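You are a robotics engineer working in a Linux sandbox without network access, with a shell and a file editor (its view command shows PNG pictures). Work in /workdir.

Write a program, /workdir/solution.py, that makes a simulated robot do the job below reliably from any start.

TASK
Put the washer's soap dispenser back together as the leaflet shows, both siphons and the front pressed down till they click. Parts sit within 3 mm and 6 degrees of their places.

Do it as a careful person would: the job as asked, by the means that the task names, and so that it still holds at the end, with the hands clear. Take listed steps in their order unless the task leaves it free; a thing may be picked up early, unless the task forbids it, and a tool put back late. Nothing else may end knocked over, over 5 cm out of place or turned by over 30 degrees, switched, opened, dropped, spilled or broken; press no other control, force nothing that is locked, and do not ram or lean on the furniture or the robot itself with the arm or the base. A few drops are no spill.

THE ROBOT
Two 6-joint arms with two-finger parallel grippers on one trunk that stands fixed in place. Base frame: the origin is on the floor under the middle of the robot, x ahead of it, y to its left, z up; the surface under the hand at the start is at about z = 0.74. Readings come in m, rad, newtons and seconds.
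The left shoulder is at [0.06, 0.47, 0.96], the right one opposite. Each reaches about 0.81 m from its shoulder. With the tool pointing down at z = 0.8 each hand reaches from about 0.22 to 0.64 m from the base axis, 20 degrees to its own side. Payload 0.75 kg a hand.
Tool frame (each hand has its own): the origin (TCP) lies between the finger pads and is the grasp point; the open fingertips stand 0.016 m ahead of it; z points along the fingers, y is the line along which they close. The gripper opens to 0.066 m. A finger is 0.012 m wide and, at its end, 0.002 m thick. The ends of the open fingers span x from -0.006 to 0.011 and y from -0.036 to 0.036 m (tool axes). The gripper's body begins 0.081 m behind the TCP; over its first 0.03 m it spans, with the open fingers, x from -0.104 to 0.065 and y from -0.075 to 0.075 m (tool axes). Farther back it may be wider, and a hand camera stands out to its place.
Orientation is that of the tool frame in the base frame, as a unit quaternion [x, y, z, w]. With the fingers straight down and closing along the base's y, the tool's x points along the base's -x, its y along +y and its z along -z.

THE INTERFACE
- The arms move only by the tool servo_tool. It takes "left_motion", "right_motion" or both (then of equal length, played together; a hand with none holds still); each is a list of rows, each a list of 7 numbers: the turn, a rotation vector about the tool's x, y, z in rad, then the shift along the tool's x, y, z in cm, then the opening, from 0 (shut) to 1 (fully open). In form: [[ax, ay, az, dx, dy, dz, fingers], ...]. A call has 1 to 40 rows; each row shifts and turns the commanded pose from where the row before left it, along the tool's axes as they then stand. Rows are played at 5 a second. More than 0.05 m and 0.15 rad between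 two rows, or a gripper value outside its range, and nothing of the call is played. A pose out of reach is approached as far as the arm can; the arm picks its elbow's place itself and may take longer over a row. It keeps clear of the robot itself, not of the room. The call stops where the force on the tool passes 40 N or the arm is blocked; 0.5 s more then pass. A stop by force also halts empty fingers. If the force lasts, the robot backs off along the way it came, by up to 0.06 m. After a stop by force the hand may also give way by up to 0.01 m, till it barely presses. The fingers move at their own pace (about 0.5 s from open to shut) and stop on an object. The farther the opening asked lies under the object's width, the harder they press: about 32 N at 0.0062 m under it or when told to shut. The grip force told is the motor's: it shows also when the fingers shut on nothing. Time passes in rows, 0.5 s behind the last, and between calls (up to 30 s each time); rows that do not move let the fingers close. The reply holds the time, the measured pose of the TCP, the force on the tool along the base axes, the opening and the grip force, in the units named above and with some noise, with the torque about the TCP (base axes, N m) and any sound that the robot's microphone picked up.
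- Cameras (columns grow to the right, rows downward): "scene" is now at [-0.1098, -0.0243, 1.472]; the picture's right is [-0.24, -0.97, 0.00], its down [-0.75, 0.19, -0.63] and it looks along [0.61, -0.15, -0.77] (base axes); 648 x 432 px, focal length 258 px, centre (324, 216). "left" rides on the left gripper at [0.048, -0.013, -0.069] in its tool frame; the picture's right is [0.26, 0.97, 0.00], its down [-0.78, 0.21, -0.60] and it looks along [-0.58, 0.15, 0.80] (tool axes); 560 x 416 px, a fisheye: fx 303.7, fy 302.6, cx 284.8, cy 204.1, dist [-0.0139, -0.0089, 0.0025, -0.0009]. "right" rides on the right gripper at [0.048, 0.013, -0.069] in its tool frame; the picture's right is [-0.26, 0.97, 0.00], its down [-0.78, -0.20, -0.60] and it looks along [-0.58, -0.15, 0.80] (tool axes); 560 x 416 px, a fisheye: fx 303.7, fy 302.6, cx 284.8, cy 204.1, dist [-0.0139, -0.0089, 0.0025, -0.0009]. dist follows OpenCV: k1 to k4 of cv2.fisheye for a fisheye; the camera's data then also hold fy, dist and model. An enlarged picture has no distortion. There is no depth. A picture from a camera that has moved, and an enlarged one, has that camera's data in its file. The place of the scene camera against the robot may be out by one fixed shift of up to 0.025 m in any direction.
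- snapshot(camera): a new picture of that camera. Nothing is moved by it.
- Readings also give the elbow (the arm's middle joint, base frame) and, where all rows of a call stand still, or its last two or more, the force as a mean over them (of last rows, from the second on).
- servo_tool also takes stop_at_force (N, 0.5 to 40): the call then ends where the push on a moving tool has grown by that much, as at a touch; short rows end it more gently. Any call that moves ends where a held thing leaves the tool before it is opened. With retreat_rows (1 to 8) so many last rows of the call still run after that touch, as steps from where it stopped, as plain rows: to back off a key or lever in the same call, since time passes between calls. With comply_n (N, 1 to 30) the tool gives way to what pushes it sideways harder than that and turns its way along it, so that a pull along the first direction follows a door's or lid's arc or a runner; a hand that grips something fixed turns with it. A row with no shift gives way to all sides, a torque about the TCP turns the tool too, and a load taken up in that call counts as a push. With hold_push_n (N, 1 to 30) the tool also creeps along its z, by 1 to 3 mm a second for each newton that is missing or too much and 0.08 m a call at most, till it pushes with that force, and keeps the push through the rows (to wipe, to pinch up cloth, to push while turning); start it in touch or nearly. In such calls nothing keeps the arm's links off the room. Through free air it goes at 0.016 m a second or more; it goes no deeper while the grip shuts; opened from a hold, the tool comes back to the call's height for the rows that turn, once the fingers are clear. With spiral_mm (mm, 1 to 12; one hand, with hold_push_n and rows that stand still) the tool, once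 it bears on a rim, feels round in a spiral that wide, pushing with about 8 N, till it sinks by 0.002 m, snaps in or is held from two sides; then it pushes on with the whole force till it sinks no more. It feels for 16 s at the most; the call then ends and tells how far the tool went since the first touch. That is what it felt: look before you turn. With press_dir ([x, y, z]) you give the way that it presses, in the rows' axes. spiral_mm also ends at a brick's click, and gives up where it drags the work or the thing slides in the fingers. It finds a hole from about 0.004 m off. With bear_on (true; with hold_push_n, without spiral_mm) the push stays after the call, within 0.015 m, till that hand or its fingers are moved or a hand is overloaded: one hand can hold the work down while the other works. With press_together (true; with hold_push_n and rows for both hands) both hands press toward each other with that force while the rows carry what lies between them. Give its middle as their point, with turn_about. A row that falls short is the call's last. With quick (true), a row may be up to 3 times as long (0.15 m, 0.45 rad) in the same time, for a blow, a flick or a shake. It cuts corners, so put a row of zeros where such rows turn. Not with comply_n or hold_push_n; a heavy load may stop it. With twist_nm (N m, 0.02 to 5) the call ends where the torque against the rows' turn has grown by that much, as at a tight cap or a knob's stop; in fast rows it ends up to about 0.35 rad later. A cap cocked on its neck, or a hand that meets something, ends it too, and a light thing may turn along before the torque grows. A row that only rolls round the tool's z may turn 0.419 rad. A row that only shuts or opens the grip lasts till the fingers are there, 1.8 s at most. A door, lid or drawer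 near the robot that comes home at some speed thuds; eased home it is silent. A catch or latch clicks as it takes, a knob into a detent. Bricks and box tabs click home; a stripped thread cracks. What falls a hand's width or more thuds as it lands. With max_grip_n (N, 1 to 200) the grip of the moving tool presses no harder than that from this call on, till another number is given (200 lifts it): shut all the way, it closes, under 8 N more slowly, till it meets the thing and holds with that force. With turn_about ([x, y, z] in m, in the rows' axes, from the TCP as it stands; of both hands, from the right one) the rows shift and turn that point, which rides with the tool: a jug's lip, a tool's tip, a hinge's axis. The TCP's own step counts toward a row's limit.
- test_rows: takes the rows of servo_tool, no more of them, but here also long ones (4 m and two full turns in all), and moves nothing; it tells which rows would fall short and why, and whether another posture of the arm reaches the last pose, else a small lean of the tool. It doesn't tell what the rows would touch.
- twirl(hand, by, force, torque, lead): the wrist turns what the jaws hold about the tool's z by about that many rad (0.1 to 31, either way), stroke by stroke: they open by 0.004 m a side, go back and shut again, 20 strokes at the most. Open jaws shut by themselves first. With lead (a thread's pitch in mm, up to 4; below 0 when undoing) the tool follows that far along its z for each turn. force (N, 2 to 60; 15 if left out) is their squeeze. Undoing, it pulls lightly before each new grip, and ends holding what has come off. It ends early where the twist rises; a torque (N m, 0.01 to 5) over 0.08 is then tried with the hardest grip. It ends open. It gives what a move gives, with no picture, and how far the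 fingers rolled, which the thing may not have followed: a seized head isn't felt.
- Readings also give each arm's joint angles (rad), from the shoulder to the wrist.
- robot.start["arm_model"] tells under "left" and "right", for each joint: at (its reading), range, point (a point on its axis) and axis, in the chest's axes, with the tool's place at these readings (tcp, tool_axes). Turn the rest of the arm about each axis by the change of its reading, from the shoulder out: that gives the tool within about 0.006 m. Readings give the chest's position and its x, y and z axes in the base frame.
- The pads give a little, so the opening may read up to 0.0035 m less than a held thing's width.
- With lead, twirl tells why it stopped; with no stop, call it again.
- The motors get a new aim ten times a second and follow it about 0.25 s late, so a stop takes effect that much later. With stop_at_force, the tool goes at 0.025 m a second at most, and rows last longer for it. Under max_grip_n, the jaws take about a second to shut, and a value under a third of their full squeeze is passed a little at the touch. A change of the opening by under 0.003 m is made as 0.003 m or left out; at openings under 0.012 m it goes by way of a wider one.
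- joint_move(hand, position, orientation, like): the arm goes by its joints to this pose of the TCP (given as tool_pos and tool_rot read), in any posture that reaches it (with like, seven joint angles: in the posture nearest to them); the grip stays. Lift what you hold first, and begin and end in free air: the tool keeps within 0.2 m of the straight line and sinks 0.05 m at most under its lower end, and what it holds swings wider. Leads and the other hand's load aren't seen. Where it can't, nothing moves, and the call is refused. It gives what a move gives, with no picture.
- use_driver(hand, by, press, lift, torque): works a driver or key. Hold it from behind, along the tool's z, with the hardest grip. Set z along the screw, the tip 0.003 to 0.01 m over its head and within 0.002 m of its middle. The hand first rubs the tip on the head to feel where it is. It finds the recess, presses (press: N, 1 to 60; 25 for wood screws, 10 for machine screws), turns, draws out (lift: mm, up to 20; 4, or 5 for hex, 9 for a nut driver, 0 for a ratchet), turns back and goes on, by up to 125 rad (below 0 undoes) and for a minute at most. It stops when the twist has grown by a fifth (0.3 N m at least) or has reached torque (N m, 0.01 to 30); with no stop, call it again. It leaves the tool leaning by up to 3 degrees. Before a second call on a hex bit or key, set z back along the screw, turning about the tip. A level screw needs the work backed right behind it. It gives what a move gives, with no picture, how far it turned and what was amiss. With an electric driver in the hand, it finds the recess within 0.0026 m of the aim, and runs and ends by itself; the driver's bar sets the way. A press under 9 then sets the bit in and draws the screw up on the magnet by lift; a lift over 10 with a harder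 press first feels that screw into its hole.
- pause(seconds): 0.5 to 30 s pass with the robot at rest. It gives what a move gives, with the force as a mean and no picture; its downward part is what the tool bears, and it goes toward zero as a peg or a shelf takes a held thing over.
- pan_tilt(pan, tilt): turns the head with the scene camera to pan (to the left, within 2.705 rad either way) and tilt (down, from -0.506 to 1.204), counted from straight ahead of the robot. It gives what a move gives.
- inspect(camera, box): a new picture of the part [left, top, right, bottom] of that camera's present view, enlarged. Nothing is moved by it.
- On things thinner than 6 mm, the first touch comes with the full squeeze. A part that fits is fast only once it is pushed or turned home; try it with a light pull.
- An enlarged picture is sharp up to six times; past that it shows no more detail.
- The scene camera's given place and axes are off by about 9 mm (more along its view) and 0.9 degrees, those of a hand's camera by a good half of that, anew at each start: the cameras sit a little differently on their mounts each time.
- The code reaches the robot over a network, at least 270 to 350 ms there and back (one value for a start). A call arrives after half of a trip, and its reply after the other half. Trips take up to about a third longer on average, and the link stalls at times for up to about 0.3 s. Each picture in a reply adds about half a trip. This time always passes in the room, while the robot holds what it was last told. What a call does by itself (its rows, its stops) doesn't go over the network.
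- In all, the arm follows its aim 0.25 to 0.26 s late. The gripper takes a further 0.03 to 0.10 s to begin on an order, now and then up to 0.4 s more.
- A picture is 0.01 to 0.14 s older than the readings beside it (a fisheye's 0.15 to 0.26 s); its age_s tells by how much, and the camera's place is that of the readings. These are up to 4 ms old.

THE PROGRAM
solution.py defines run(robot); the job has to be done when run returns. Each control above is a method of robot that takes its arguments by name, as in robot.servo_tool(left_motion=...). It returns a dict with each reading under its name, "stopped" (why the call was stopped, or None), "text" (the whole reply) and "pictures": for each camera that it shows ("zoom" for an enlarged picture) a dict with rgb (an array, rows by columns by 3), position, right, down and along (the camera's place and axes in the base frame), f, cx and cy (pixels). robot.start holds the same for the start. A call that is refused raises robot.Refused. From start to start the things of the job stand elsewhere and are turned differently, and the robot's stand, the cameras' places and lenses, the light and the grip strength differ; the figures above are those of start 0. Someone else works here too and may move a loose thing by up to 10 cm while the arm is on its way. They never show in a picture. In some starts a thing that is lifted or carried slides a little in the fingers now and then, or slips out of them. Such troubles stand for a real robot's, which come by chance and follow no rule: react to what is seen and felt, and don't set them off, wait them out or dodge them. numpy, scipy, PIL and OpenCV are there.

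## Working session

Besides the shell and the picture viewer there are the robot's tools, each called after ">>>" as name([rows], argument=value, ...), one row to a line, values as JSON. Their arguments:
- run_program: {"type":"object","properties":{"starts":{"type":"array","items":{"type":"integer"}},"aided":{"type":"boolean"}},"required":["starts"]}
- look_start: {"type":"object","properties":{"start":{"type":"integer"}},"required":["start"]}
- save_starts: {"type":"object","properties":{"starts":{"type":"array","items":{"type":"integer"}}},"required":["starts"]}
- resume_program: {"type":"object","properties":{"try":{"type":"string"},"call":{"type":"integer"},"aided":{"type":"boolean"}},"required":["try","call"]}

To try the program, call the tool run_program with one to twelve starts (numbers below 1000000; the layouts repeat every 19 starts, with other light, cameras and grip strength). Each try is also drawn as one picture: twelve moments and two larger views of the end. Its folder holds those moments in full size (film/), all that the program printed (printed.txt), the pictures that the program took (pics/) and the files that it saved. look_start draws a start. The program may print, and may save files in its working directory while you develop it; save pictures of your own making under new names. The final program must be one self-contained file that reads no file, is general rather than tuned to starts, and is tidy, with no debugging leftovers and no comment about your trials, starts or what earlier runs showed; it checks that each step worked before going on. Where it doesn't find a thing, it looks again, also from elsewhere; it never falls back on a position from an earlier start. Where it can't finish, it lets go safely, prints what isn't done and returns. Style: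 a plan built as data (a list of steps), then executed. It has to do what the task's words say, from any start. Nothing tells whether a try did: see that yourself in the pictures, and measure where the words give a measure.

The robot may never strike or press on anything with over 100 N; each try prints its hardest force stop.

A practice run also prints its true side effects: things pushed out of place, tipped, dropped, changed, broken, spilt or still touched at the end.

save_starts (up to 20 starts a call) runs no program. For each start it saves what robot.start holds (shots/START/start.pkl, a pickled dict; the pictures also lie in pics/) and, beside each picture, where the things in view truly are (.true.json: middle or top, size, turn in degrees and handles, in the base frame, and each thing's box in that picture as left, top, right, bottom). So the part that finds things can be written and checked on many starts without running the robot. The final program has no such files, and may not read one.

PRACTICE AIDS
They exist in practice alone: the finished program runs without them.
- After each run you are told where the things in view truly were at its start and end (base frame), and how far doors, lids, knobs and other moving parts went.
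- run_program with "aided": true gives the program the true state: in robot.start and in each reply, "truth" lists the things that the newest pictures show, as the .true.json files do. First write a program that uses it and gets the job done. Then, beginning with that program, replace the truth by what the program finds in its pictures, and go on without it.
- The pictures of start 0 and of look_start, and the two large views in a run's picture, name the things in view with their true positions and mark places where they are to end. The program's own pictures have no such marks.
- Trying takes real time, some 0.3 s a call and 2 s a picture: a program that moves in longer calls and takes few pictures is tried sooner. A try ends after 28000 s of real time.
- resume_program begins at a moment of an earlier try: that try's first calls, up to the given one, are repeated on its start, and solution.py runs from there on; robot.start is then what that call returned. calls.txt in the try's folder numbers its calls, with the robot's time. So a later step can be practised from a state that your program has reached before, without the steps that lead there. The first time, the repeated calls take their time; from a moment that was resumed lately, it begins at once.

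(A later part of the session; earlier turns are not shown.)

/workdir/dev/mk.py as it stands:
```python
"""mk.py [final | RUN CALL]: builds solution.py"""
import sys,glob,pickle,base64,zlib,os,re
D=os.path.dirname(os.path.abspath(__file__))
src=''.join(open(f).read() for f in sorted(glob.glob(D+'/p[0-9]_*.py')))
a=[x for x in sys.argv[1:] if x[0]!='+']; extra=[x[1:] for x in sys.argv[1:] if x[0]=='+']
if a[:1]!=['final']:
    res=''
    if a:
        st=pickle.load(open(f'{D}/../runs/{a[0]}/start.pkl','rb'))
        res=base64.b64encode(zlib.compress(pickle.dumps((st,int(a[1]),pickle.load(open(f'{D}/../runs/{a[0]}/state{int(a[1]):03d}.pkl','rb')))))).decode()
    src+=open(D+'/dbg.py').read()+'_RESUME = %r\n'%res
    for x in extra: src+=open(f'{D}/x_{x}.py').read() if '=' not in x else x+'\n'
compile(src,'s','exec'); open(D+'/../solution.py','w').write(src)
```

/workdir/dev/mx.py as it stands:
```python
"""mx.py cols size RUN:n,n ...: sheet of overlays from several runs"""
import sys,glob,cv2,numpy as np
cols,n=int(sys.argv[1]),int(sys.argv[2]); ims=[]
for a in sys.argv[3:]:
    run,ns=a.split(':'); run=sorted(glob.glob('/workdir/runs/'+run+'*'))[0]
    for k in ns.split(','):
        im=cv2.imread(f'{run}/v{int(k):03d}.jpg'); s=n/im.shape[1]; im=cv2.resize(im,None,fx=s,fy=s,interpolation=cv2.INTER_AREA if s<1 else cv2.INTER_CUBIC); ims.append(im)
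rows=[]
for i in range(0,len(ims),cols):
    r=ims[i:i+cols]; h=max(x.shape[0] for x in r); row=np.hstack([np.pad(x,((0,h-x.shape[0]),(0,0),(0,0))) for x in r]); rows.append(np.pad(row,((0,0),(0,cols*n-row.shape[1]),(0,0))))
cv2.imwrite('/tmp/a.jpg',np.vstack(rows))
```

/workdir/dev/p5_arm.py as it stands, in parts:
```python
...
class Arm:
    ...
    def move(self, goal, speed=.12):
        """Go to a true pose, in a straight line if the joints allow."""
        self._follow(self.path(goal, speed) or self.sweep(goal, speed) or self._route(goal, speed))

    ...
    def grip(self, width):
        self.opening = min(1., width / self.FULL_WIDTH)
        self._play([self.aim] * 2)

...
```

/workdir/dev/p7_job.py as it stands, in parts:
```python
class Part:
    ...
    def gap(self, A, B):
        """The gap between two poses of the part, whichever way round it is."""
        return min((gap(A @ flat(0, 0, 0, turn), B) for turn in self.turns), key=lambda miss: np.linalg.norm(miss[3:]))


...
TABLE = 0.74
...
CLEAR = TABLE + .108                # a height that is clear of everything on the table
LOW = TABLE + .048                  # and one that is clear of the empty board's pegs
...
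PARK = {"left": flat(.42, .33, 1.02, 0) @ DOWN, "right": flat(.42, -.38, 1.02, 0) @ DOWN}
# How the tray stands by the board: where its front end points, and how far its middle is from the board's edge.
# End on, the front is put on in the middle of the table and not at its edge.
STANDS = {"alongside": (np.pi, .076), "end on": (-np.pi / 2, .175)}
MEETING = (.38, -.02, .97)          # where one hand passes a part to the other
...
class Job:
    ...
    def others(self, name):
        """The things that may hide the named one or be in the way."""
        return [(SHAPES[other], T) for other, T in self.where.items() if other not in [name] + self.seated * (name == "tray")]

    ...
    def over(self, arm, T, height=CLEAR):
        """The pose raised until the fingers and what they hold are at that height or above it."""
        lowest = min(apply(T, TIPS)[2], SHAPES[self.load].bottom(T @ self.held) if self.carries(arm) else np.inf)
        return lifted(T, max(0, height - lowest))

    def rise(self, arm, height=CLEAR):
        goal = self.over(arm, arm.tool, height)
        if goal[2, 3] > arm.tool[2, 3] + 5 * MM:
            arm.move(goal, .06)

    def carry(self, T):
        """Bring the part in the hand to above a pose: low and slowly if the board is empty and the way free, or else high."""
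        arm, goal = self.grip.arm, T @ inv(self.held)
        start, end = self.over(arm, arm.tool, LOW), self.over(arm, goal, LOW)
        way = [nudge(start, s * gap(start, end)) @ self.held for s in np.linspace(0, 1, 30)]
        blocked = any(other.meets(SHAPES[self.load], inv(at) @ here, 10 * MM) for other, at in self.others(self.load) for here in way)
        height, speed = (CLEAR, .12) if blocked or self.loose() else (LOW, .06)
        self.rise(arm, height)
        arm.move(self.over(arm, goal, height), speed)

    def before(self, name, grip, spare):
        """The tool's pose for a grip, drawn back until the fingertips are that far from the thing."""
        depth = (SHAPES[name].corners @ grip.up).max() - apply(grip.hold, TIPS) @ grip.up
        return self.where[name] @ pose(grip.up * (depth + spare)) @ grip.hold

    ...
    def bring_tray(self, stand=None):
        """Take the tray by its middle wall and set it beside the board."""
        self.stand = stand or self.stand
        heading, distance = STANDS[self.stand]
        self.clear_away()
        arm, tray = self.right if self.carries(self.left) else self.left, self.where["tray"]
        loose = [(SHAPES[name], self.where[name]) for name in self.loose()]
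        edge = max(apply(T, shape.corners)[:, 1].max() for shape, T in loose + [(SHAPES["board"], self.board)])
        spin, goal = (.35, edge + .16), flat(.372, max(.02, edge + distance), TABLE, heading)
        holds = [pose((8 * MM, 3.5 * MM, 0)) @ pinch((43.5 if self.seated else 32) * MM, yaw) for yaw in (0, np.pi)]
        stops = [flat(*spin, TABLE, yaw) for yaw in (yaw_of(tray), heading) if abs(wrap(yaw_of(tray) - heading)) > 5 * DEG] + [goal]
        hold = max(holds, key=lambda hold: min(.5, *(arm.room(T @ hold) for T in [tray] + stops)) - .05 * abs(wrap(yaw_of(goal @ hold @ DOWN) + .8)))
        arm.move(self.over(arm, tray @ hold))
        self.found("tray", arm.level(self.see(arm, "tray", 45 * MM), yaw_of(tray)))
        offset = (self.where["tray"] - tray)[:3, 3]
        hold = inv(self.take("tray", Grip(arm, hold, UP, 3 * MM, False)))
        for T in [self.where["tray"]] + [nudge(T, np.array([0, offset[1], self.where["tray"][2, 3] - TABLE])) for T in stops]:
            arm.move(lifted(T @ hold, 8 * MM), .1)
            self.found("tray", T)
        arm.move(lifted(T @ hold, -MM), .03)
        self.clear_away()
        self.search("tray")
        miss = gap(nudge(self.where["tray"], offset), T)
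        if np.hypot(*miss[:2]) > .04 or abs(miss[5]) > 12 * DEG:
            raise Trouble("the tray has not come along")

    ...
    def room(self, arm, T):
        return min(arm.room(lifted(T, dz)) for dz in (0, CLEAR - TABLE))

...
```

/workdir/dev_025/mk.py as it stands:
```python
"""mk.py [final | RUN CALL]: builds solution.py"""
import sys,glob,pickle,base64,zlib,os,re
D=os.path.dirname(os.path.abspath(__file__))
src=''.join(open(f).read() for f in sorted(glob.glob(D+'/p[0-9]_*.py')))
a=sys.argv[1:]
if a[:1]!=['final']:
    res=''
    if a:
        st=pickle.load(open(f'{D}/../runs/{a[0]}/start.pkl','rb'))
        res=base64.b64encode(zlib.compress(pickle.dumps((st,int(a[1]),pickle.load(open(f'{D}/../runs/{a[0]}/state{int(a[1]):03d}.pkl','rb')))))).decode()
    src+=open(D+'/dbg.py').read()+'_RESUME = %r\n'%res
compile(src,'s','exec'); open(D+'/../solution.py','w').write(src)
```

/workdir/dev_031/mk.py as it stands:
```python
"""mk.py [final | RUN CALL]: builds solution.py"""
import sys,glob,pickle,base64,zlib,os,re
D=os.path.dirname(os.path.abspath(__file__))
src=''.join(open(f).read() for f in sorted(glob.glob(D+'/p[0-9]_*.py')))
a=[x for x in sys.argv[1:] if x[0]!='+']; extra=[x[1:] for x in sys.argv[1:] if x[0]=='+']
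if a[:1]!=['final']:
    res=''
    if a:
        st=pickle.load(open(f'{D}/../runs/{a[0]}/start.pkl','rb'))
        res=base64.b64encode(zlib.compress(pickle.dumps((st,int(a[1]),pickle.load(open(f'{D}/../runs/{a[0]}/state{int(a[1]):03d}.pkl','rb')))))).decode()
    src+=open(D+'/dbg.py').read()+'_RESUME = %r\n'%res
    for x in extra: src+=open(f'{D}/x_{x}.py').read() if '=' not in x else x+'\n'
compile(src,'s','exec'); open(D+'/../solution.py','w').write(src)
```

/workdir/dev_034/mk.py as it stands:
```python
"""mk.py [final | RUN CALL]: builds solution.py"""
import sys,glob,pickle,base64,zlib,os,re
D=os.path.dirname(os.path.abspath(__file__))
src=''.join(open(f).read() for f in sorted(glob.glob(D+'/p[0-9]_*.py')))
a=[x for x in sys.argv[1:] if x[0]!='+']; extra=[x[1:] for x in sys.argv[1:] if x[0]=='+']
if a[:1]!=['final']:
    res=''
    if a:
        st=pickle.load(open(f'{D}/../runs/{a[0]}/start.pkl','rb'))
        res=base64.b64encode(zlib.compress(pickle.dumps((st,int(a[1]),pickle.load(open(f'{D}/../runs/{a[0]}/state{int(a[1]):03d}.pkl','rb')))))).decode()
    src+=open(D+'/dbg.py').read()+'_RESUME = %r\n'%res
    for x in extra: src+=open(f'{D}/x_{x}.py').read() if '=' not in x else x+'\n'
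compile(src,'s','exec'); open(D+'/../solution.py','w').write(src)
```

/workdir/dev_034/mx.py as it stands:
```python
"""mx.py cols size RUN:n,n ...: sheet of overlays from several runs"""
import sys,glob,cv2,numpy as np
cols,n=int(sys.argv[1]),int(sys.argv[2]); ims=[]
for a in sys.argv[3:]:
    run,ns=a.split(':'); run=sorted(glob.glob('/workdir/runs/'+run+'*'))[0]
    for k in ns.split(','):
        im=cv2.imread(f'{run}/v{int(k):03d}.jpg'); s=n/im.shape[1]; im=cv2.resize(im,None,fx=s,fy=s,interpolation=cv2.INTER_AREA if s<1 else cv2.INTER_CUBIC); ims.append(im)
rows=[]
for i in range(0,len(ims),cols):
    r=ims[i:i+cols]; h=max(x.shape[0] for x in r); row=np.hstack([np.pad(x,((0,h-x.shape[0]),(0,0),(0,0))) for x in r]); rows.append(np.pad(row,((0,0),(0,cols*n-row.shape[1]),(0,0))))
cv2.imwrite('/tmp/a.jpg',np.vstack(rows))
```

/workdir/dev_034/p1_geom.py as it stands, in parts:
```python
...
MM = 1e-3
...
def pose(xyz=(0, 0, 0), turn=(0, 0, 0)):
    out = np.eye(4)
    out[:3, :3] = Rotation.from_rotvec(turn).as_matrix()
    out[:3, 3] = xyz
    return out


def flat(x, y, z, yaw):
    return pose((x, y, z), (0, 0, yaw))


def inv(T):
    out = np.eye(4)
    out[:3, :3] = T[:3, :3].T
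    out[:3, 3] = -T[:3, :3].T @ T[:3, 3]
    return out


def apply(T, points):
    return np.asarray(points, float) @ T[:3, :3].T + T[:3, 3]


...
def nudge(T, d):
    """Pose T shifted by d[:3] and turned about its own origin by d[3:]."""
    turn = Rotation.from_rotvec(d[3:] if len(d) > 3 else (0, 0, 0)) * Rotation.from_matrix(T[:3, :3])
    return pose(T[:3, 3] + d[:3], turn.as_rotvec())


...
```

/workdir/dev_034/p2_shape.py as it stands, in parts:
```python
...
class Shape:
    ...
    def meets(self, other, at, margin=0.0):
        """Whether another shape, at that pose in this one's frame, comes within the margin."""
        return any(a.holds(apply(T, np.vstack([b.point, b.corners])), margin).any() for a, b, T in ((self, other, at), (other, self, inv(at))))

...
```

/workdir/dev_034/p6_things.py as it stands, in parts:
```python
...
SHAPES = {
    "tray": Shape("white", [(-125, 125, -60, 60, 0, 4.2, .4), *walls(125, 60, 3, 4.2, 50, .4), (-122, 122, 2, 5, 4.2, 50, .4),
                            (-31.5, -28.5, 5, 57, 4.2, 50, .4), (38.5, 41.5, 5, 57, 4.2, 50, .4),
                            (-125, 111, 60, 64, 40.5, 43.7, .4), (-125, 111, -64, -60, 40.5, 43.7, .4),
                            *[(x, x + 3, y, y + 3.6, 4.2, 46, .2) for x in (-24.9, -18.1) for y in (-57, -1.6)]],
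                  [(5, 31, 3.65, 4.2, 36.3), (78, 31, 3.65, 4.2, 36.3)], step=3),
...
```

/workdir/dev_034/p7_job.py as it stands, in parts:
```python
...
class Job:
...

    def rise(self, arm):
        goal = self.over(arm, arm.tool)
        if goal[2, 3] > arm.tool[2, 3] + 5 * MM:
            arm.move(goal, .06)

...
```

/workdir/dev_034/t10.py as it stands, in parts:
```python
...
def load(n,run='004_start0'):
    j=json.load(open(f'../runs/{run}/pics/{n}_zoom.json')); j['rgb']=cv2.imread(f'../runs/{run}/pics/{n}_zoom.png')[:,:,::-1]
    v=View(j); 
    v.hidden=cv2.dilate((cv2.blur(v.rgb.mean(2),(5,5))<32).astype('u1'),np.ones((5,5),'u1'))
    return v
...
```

```bash
cd /workdir; ls runs/035_start31/v2[345]* runs/035_start32/v2[34]* | xargs -n1 basename | tr '\n' ' '; python3 dev/mx.py 2 600 035_start31:238,242 035_start32:239,243 2>&1 | tail -1; cat > /tmp/j.py <<'E'
import pickle
s=pickle.load(open('/workdir/runs/035_start31/start.pkl','rb'))
for k,v in s['arm_model']['right'].items(): print(k,v)
E
python3 /tmp/j.py
```

```text
v231.jpg v238.jpg v241.jpg v244.jpg v247.jpg v250.jpg v253.jpg v256.jpg v259.jpg v230.jpg v232.jpg v239.jpg v242.jpg v245.jpg v248.jpg AttributeError: 'NoneType' object has no attribute 'shape'
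at [0.90809, 0.30055, 0.0, 1.20445, 0.00175, 1.65911, 0.90199]
range [[-3.05433, 3.05433], [-1.81514, 1.22173], [0.0, 0.0], [0.03491, 3.10669], [-3.05433, 3.05433], [-1.8326, 2.19911], [-3.05433, 3.05433]]
point [[0.06, -0.47, -0.0481], [0.06, -0.47, 0.0], [0.06, -0.47, 0.0], [0.1496, -0.3552, 0.2689], [0.2724, -0.1978, 0.2821], [0.3338, -0.1192, 0.2886], [0.3322, -0.1209, 0.1839]]
axis [[0.0, 0.0, 1.0], [-0.7883, 0.6153, 0.0], [0.0, 0.0, 0.0], [-0.7883, 0.6153, 0.0], [0.6139, 0.7866, 0.0657], [-0.7884, 0.6152, 0.0017], [-0.0152, -0.0168, -0.9997]]
slides [False, False, False, False, False, False, False]
tcp [0.3308, -0.1225, 0.089]
tool_axes [[-0.9999, -0.0054, 0.0145], [-0.0056, 0.9998, -0.0167], [-0.0144, -0.0168, -0.9998]]
```

```bash
cd /workdir; python3 dev/mx.py 2 560 035_start31:238,241 035_start32:239,242
```

```text
(no output)
```

View /tmp/a.jpg

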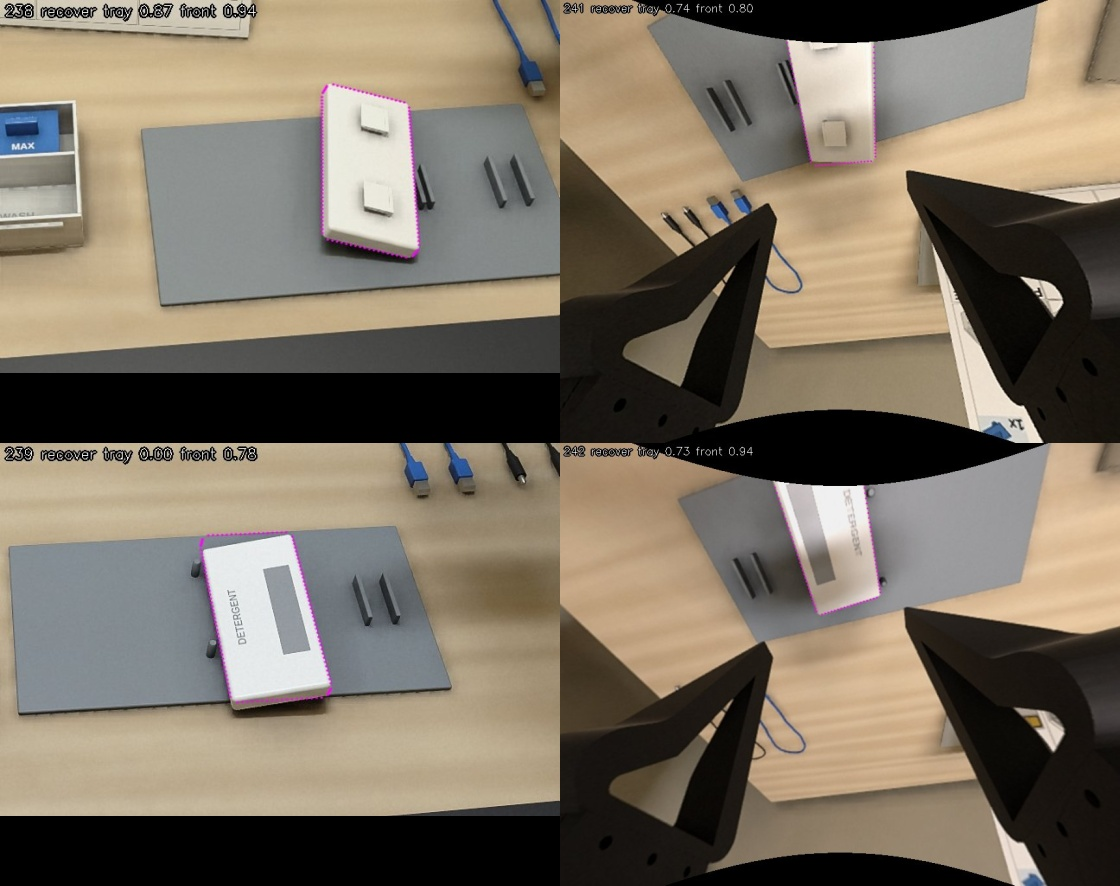

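```bash
cd /workdir/dev; python3 mk.py +slip '+_TIMES,_ROWS,_SEED=6,(38,100),1' '+TRIES=8'; cat > ds.sh <<'E'
#!/bin/bash
for r in /workdir/runs/$1*; do echo "## $r"; awk '/WILL DROP/{on=1} on' $r/log.txt | grep -E "WILL|SEARCHED|TRUTH|TROUBLE|hand_over|press |Error|line_up" | grep -v "TROUBLE dropped" | sed -E 's/^ *//; s/ +/ /g' | cut -d' ' -f1,3- | awk '/no hand can/{n++} n<2' | cut -c1-120 | head -${2:-30}; done
E
chmod +x ds.sh
```

```text
(no output)
```

>>> run_program(starts=[21,24,30], aided=true)

```text
start 21: the program ran to its end; ended at 737 s after 268 calls; force stops 0; side effects: none; picture: runs/036_start21/film.png
truly, at the start (base frame, m): soap dispenser middle [0.378, 0.171, 0.765], turned -103.0 degrees; soap divider middle [0.366, -0.328, 0.778], turned -100.0 degrees; prewash insert middle [0.314, -0.148, 0.778], turned -109.0 degrees; bleach siphon middle [0.335, -0.249, 0.774], turned -100.0 degrees; softener siphon middle [0.422, -0.263, 0.774], turned -100.0 degrees; dispenser front middle [0.354, -0.401, 0.786], turned -100.0 degrees; draining board middle [0.376, -0.271, 0.752], turned -100.0 degrees; dispenser leaflet middle [0.739, 0.097, 0.873], turned -77.0 degrees
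truly, at the end (base frame, m): soap dispenser middle [0.377, 0.096, 0.765], turned -92.0 degrees; soap divider middle [0.351, 0.117, 0.776], turned 88.0 degrees; prewash insert middle [0.41, 0.171, 0.776], turned -91.0 degrees; bleach siphon middle [0.408, 0.09, 0.775], turned 89.0 degrees; softener siphon middle [0.406, 0.017, 0.775], turned 89.0 degrees; dispenser front middle [0.368, -0.166, 0.759], turned -50.0 degrees; bottom letter boxes door middle [0.497, -0.656, 1.07], turned to 0.0 degrees (shut 0.0, open 105.0); draining board middle [0.376, -0.271, 0.752], turned -100.0 degrees; network plug middle [0.516, -0.488, 0.746], turned 90.0 degrees; network plug middle [0.516, -0.532, 0.746], turned 90.0 degrees; teal t-shirt middle [0.579, 0.483, 0.781], its own corners (two of the hem, then the upper outer ends) [[0.644, 0.483, 0.746], [0.583, 0.481, 0.746], [0.545, 0.577, 0.746], [0.63, 0.402, 0.746]], the middle of its top edge [0.504, 0.512, 0.751], 18% lying open; third letter boxes door middle [0.497, -0.656, 1.21], turned to 0.0 degrees (shut 0.0, open 105.0); power plug middle [0.518, -0.588, 0.745], turned 90.0 degrees; blue network lead middle [0.648, -0.51, 0.743]; power plug middle [0.518, -0.632, 0.745], turned 90.0 degrees; washing tub middle [0.665, 0.49, 0.777], turned 0.0 degrees
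truly, parts that move: bottom letter boxes door turns from 0 (shut) to 105 (open) degrees: 0 at the start, 0 to 0 on the way, 0 at the end; third letter boxes door turns from 0 (shut) to 105 (open) degrees: 0 at the start, 0 to 0 on the way, 0 at the end
Trouble: dropped
Trouble: no hand can take the front where it lies
Trouble: no hand can take the front where it lies
Trouble: no hand can take the front where it lies
Trouble: no hand can take the front where it lies
Trouble: no hand can take the front where it lies
Trouble: no hand can take the front where it lies
Trouble: no hand can take the front where it lies
Not done: put_in front; clear_away

start 24: the program ran to its end; ended at 1724 s after 526 calls; force stops 0; side effects: none; picture: runs/036_start24/film.png
truly, at the start (base frame, m): soap dispenser middle [0.484, 0.178, 0.765], turned -30.0 degrees; soap divider middle [0.426, -0.283, 0.778], turned -99.0 degrees; prewash insert middle [0.468, -0.083, 0.778], turned 30.0 degrees; bleach siphon middle [0.395, -0.203, 0.774], turned -99.0 degrees; softener siphon middle [0.481, -0.218, 0.774], turned -99.0 degrees; dispenser front middle [0.414, -0.356, 0.786], turned -99.0 degrees; draining board middle [0.436, -0.225, 0.752], turned -99.0 degrees
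truly, at the end (base frame, m): soap dispenser middle [0.369, 0.143, 0.765], turned -88.0 degrees; soap divider middle [0.341, 0.162, 0.776], turned 92.0 degrees; prewash insert middle [0.398, 0.22, 0.776], turned 93.0 degrees; bleach siphon middle [0.4, 0.14, 0.775], turned 92.0 degrees; softener siphon middle [0.403, 0.067, 0.775], turned -88.0 degrees; dispenser front middle [0.379, -0.004, 0.773], turned -88.0 degrees; bottom letter boxes door middle [0.547, -0.606, 1.07], turned to 0.0 degrees (shut 0.0, open 105.0); draining board middle [0.435, -0.226, 0.752], turned -99.0 degrees; network plug middle [0.566, -0.438, 0.746], turned 90.0 degrees; third letter boxes door middle [0.547, -0.606, 1.21], turned to 0.0 degrees (shut 0.0, open 105.0); network plug middle [0.566, -0.482, 0.746], turned 90.0 degrees; power plug middle [0.568, -0.538, 0.745], turned 90.0 degrees; power plug middle [0.568, -0.582, 0.745], turned 90.0 degrees; teal t-shirt middle [0.63, 0.533, 0.781], its own corners (two of the hem, then the upper outer ends) [[0.694, 0.533, 0.746], [0.633, 0.53, 0.746], [0.595, 0.627, 0.746], [0.68, 0.452, 0.746]], the middle of its top edge [0.555, 0.562, 0.751], 18% lying open; blue network lead middle [0.698, -0.46, 0.743]; black power lead middle [0.698, -0.56, 0.742]
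truly, parts that move: bottom letter boxes door turns from 0 (shut) to 105 (open) degrees: 0 at the start, 0 to 0 on the way, 0 at the end; third letter boxes door turns from 0 (shut) to 105 (open) degrees: 0 at the start, 0 to 0 on the way, 0 at the end; second letter boxes door turns from 0 (shut) to 105 (open) degrees: 0 at the start, 0 to 0 on the way, 0 at the end
Trouble: dropped
Trouble: dropped
Trouble: no hand can take the front where it lies
Trouble: no hand can take the front where it lies
Trouble: no hand can take the front where it lies
Trouble: no hand can take the front where it lies
Trouble: no hand can take the front where it lies
Trouble: no hand can take the front where it lies
Not done: put_in front; clear_away

start 30: the program ran to its end; ended at 1772 s after 539 calls; force stops 0; side effects: none; picture: runs/036_start30/film.png
truly, at the start (base frame, m): soap dispenser middle [0.36, 0.191, 0.765], turned 114.0 degrees; soap divider middle [0.345, -0.298, 0.778], turned -90.0 degrees; prewash insert middle [0.327, -0.134, 0.778], turned -166.0 degrees; bleach siphon middle [0.301, -0.225, 0.774], turned -90.0 degrees; softener siphon middle [0.389, -0.225, 0.774], turned -90.0 degrees; dispenser front middle [0.345, -0.372, 0.786], turned -90.0 degrees; draining board middle [0.345, -0.24, 0.752], turned -90.0 degrees; dispenser leaflet middle [0.68, 0.109, 0.873], turned -97.0 degrees
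truly, at the end (base frame, m): soap dispenser middle [0.373, 0.118, 0.765], turned -91.0 degrees; soap divider middle [0.346, 0.138, 0.776], turned 89.0 degrees; prewash insert middle [0.406, 0.195, 0.776], turned -91.0 degrees; bleach siphon middle [0.404, 0.112, 0.775], turned 88.0 degrees; softener siphon middle [0.402, 0.039, 0.775], turned -92.0 degrees; dispenser front middle [0.377, -0.029, 0.773], turned -91.0 degrees; bottom letter boxes door middle [0.447, -0.606, 1.07], turned to 0.0 degrees (shut 0.0, open 105.0); network plug middle [0.466, -0.438, 0.746], turned 90.0 degrees; network plug middle [0.466, -0.482, 0.746], turned 90.0 degrees; third letter boxes door middle [0.447, -0.606, 1.21], turned to 0.0 degrees (shut 0.0, open 105.0); draining board middle [0.346, -0.24, 0.752], turned -90.0 degrees; power plug middle [0.468, -0.538, 0.745], turned 90.0 degrees; teal t-shirt middle [0.529, 0.533, 0.781], its own corners (two of the hem, then the upper outer ends) [[0.594, 0.533, 0.746], [0.533, 0.531, 0.746], [0.495, 0.627, 0.746], [0.58, 0.452, 0.746]], the middle of its top edge [0.454, 0.562, 0.751], 18% lying open; blue network lead middle [0.598, -0.46, 0.743]; power plug middle [0.468, -0.582, 0.745], turned 90.0 degrees; black power lead middle [0.598, -0.56, 0.742]
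truly, parts that move: bottom letter boxes door turns from 0 (shut) to 105 (open) degrees: 0 at the start, 0 to 0 on the way, 0 at the end; third letter boxes door turns from 0 (shut) to 105 (open) degrees: 0 at the start, 0 to 0 on the way, 0 at the end
Trouble: dropped
Trouble: dropped
Trouble: no hand can take the front where it lies
Trouble: no hand can take the front where it lies
Trouble: no hand can take the front where it lies
Trouble: no hand can take the front where it lies
Trouble: no hand can take the front where it lies
Trouble: no hand can take the front where it lies
Not done: put_in front; clear_away
```

```bash
cd /workdir; dev/ds.sh 036
```

```text
## /workdir/runs/036_start21
221 WILL DROP at row 43
231 SEARCHED (369.1 -159.5 747.6) yaw 93.5 tilt 91.2
232 TRUTH front [ 368. -166. 759.] -50.0 90
232 !! TROUBLE no hand can take the front where it lies
237 SEARCHED (369.9 -159.6 747.9) yaw -87.2 tilt 92.2
238 TRUTH front [ 368. -166. 759.] -50.0 90
## /workdir/runs/036_start24
211 WILL DROP at row 94
236 SEARCHED (376.2 -17.9 777.8) yaw -81.3 tilt 1.1
237 TRUTH front [375. -15. 780.] -80.0 0
248 WILL DROP at row 67
308 SEARCHED (369.3 1.0 757.0) yaw 87.8 tilt 90.1
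309 TRUTH front [379. -4. 773.] -88.0 42
309 !! TROUBLE no hand can take the front where it lies
353 SEARCHED (365.8 1.3 758.8) yaw 91.2 tilt 90.4
354 TRUTH front [379. -4. 773.] -88.0 42
## /workdir/runs/036_start30
204 WILL DROP at row 85
227 SEARCHED (365.5 -36.1 779.7) yaw -89.6 tilt 0.4
228 TRUTH front [364. -32. 780.] -89.0 0
238 WILL DROP at row 65
305 SEARCHED (343.3 -20.4 759.2) yaw -90.1 tilt 89.8
306 TRUTH front [377. -29. 773.] -91.0 42
306 !! TROUBLE no hand can take the front where it lies
350 SEARCHED (321.1 -20.1 758.5) yaw 88.6 tilt 90.1
351 TRUTH front [377. -29. 773.] -91.0 42
```

```bash
cd /workdir/dev; python3 - <<'E'
def sub(f,a,b):
    s=open(f).read(); assert s.count(a)==1,(f,a,s.count(a)); open(f,'w').write(s.replace(a,b))
J='p7_job.py'
s=open(J).read()
a=s.index('    def carry(self, T):'); b=s.index('    def before(self')
s=s[:a]+'''    def low_way(self, T):
        """Poses and speeds that take the front to above a pose just clear of the board. It falls over if it is dropped
        while moving broadside, so it travels end first and creeps the last bit."""
        arm = self.grip.arm
        start, end = (self.over(arm, tool, LOW) @ self.held for tool in (arm.tool, T @ inv(self.held)))
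        way, turning = [(end, .02)], end @ pose((.04, 0, 0))
        dx, dy = gap(start, turning)[:2]
        if np.hypot(dx, dy) > .08:
            yaw = np.arctan2(dy, dx) + np.pi / 2
            way = [(flat(*start[:3, 3], yaw), .12), (flat(*turning[:3, 3], yaw), .12), (turning, .12)] + way
        return [(start, .06)] + way

    def is_free(self, way):
        """Whether the part in the hand can follow a way without coming near anything."""
        poses = [nudge(A, s * gap(A, B)) for (A, _), (B, _) in zip(way, way[1:]) for s in np.linspace(0, 1, 12)]
        return all(self.grip.arm.room(T @ inv(self.held)) > 0 and not other.meets(SHAPES[self.load], inv(at) @ T, 8 * MM)
                   for T in poses for other, at in self.others(self.load)[:1])

    def carry(self, T):
        """Bring the part in the hand to above a pose, over everything unless there is a low way."""
        arm, way = self.grip.arm, self.low_way(T)
        if self.load == "front" and self.is_free(way):
            for goal, speed in way:
                arm.move(goal @ inv(self.held), speed)
        else:
            self.rise(arm)
            arm.move(self.over(arm, T @ inv(self.held)))

'''+s[b:]
s=s.replace('''        poses = [nudge(A, s * gap(A, B)) for (A, _), (B, _) in zip(way, way[1:]) for s in np.linspace(0, 1, 12)]
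        return all(self.grip.arm.room(T @ inv(self.held)) > 0 and not other.meets(SHAPES[self.load], inv(at) @ T, 8 * MM)
                   for T in poses for other, at in self.others(self.load)[:1])
''','''        poses = [nudge(A, s * gap(A, B)) for (A, _), (B, _) in zip(way, way[1:]) for s in np.linspace(0, 1, 12)]
        near = any(other.meets(SHAPES[self.load], inv(at) @ T, 6 * MM) for T in poses for other, at in self.others(self.load))
        return not near and min(self.grip.arm.room(T @ inv(self.held)) for T in poses) > 0
''')
open(J,'w').write(s)
sub(J,'''    def rise(self, arm, height=CLEAR):
        goal = self.over(arm, arm.tool, height)''','''    def rise(self, arm):
        goal = self.over(arm, arm.tool)''')
sub(J,'''        spin, goal = (.35, edge + .16), flat(.372, max(.02, edge + distance), TABLE, heading)
''','''        x = np.clip(apply(self.board, (-.1, 0, 0))[0], *ahead)
        spin, goal = (max(.35, x - .022), edge + .16), flat(x, max(.02, edge + distance), TABLE, heading)
''')
sub(J,'''        heading, distance = STANDS[self.stand]''','''        heading, distance, ahead = STANDS[self.stand]''')
sub(J,'''# How the tray stands by the board: where its front end points, and how far its middle is from the board's edge.
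# End on, the front is put on in the middle of the table and not at its edge.
STANDS = {"alongside": (np.pi, .076), "end on": (-np.pi / 2, .175)}''','''# How the tray stands by the board: where its front end points, how far its middle is from the board's edge, and
# between which x. End on, the front is put on in the middle of the table and not at its edge.
STANDS = {"alongside": (np.pi, .076, (.372, .372)), "end on": (-np.pi / 2, .165, (.35, .4))}''')
E
sed -n '/def low_way/,/def before/p' p7_job.py; ls ../runs/036_start30/state* ../runs/036_start24/state* | xargs -n1 basename | tr '\n' ' '; grep -h "^[0-9 ]*==" ../runs/036_start{30,24,21}/log.txt | grep -E "end on|front" | head -30 | tr '\n' ';'
```

```text
    def low_way(self, T):
        """Poses and speeds that take the front to above a pose just clear of the board. It falls over if it is dropped
        while moving broadside, so it travels end first and creeps the last bit."""
        arm = self.grip.arm
        start, end = (self.over(arm, tool, LOW) @ self.held for tool in (arm.tool, T @ inv(self.held)))
        way, turning = [(end, .02)], end @ pose((.04, 0, 0))
        dx, dy = gap(start, turning)[:2]
        if np.hypot(dx, dy) > .08:
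            yaw = np.arctan2(dy, dx) + np.pi / 2
            way = [(flat(*start[:3, 3], yaw), .12), (flat(*turning[:3, 3], yaw), .12), (turning, .12)] + way
        return [(start, .06)] + way

    def is_free(self, way):
        """Whether the part in the hand can follow a way without coming near anything."""
        poses = [nudge(A, s * gap(A, B)) for (A, _), (B, _) in zip(way, way[1:]) for s in np.linspace(0, 1, 12)]
        near = any(other.meets(SHAPES[self.load], inv(at) @ T, 6 * MM) for T in poses for other, at in self.others(self.load))
        return not near and min(self.grip.arm.room(T @ inv(self.held)) for T in poses) > 0

    def carry(self, T):
        """Bring the part in the hand to above a pose, over everything unless there is a low way."""
        arm, way = self.grip.arm, self.low_way(T)
        if self.load == "front" and self.is_free(way):
            for goal, speed in way:
                arm.move(goal @ inv(self.held), speed)
        else:
            self.rise(arm)
            arm.move(self.over(arm, T @ inv(self.held)))

    def before(self, name, grip, spare):
state002.pkl state006.pkl state008.pkl state029.pkl state061.pkl state106.pkl state144.pkl state177.pkl state197.pkl state225.pkl state237.pkl state261.pkl state309.pkl state354.pkl state399.pkl state440.pkl state485.pkl state526.pkl state002.pkl state009.pkl state011.pkl state029.pkl state063.pkl state101.pkl state136.pkl state172.pkl state192.pkl state217.pkl state228.pkl state251.pkl state306.pkl state351.pkl state396.pkl state445.pkl state490.pkl state539.pkl 172   432 == bring_tray end on;192   499 == put_in front;228   609 == put_in front;306   886 == put_in front;351  1054 == put_in front;396  1219 == put_in front;445  1407 == put_in front;490  1574 == put_in front;539  1767 == put_in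 front;177   444 == bring_tray end on;197   511 == put_in front;237   629 == put_in front;309   888 == put_in front;354  1062 == put_in front;399  1236 == put_in front;440  1391 == put_in front;485  1566 == put_in front;526  1720 == put_in front;181   464 == bring_tray end on;208   548 == put_in front;232   613 == put_in front;238   633 == put_in front;244   653 == put_in front;250   672 == put_in front;256   692 == put_in front;262   711 == put_in front;268   730 == put_in front;
```

```bash
cd /workdir/dev; ls -la; cat mk.py; wc -l p*.py
```

```text
total 344
drwxr-xr-x  2 agent agent  4096 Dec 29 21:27 .
drwxr-xr-x 10 agent agent  4096 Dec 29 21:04 ..
-rw-r--r--  1 agent agent  1409 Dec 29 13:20 bundle.py
-rw-r--r--  1 agent agent  9232 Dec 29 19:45 dbg.py
-rwxr-xr-x  1 agent agent   412 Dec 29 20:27 dr.sh
-rwxr-xr-x  1 agent agent   310 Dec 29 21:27 ds.sh
-rwxr-xr-x  1 agent agent   252 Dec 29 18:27 lg.sh
-rw-r--r--  1 agent agent  2437 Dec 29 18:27 lib.py
-rw-r--r--  1 agent agent   767 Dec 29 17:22 mk.py
-rw-r--r--  1 agent agent   720 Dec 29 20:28 mx.py
-rw-r--r--  1 agent agent 12425 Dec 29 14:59 old_p7_v1.txt
-rw-r--r--  1 agent agent  1763 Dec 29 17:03 p1_geom.py
-rw-r--r--  1 agent agent  8401 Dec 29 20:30 p2_shape.py
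-rw-r--r--  1 agent agent 14726 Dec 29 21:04 p3_view.py
-rw-r--r--  1 agent agent  1737 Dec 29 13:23 p4_chain.py
-rw-r--r--  1 agent agent 14446 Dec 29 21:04 p5_arm.py
-rw-r--r--  1 agent agent  2021 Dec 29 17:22 p6_things.py
-rw-r--r--  1 agent agent 38354 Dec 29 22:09 p7_job.py
-rw-r--r--  1 agent agent   819 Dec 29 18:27 sh.py
-rw-r--r--  1 agent agent  1958 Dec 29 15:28 sm.py
-rw-r--r--  1 agent agent  1894 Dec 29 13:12 t1.py
-rw-r--r--  1 agent agent   992 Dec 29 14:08 t10.py
-rw-r--r--  1 agent agent   790 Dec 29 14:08 t11.py
-rw-r--r--  1 agent agent   604 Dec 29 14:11 t12.py
-rw-r--r--  1 agent agent   844 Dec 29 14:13 t13.py
-rw-r--r--  1 agent agent   907 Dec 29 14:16 t14.py
-rw-r--r--  1 agent agent   327 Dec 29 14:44 t15.py
-rw-r--r--  1 agent agent   657 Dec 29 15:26 t16.py
-rw-r--r--  1 agent agent   782 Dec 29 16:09 t17.py
-rw-r--r--  1 agent agent   994 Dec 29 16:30 t18.py
-rw-r--r--  1 agent agent  1446 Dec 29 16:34 t19.py
-rw-r--r--  1 agent agent   581 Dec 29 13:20 t2.py
-rw-r--r--  1 agent agent  1049 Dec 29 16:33 t20.py
-rw-r--r--  1 agent agent   851 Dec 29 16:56 t21.py
-rw-r--r--  1 agent agent   606 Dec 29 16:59 t22.py
-rw-r--r--  1 agent agent   816 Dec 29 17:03 t23.py
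-rw-r--r--  1 agent agent   384 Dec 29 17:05 t24.py
-rw-r--r--  1 agent agent  1950 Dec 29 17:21 t25.py
-rw-r--r--  1 agent agent   954 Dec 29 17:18 t26.py
-rw-r--r--  1 agent agent   268 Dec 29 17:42 t27.py
-rw-r--r--  1 agent agent   972 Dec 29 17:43 t28.py
-rw-r--r--  1 agent agent   301 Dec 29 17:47 t29.py
-rw-r--r--  1 agent agent  3564 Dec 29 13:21 t3.py
-rw-r--r--  1 agent agent   592 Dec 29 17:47 t30.py
-rw-r--r--  1 agent agent  2118 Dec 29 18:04 t31.py
-rw-r--r--  1 agent agent  1717 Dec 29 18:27 t32.py
-rw-r--r--  1 agent agent  2252 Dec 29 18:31 t33.py
-rw-r--r--  1 agent agent   809 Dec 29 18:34 t34.py
-rw-r--r--  1 agent agent  1270 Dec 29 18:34 t35.py
-rw-r--r--  1 agent agent  1250 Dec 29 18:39 t36.py
-rw-r--r--  1 agent agent  1195 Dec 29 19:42 t37.py
-rw-r--r--  1 agent agent  1376 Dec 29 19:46 t38.py
-rw-r--r--  1 agent agent  1275 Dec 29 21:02 t39.py
-rw-r--r--  1 agent agent  1407 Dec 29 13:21 t3m.py
-rw-r--r--  1 agent agent   799 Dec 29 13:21 t4.py
-rw-r--r--  1 agent agent  1314 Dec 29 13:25 t5.py
-rw-r--r--  1 agent agent  2022 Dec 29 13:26 t6.py
-rw-r--r--  1 agent agent   687 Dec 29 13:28 t7.py
-rw-r--r--  1 agent agent   477 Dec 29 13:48 t8.py
-rw-r--r--  1 agent agent   806 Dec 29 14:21 t9.py
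-rw-r--r--  1 agent agent  1589 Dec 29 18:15 x_collect.py
-rw-r--r--  1 agent agent  1882 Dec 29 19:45 x_drop.py
-rw-r--r--  1 agent agent   926 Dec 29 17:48 x_peek.py
-rw-r--r--  1 agent agent  2078 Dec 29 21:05 x_slip.py
"""mk.py [final | RUN CALL]: builds solution.py"""
import sys,glob,pickle,base64,zlib,os,re
D=os.path.dirname(os.path.abspath(__file__))
src=''.join(open(f).read() for f in sorted(glob.glob(D+'/p[0-9]_*.py')))
a=[x for x in sys.argv[1:] if x[0]!='+']; extra=[x[1:] for x in sys.argv[1:] if x[0]=='+']
if a[:1]!=['final']:
    res=''
    if a:
        st=pickle.load(open(f'{D}/../runs/{a[0]}/start.pkl','rb'))
        res=base64.b64encode(zlib.compress(pickle.dumps((st,int(a[1]),pickle.load(open(f'{D}/../runs/{a[0]}/state{int(a[1]):03d}.pkl','rb')))))).decode()
    src+=open(D+'/dbg.py').read()+'_RESUME = %r\n'%res
    for x in extra: src+=open(f'{D}/x_{x}.py').read() if '=' not in x else x+'\n'
compile(src,'s','exec'); open(D+'/../solution.py','w').write(src)
   75 p1_geom.py
  148 p2_shape.py
  243 p3_view.py
   37 p4_chain.py
  286 p5_arm.py
   30 p6_things.py
  728 p7_job.py
 1547 total
```

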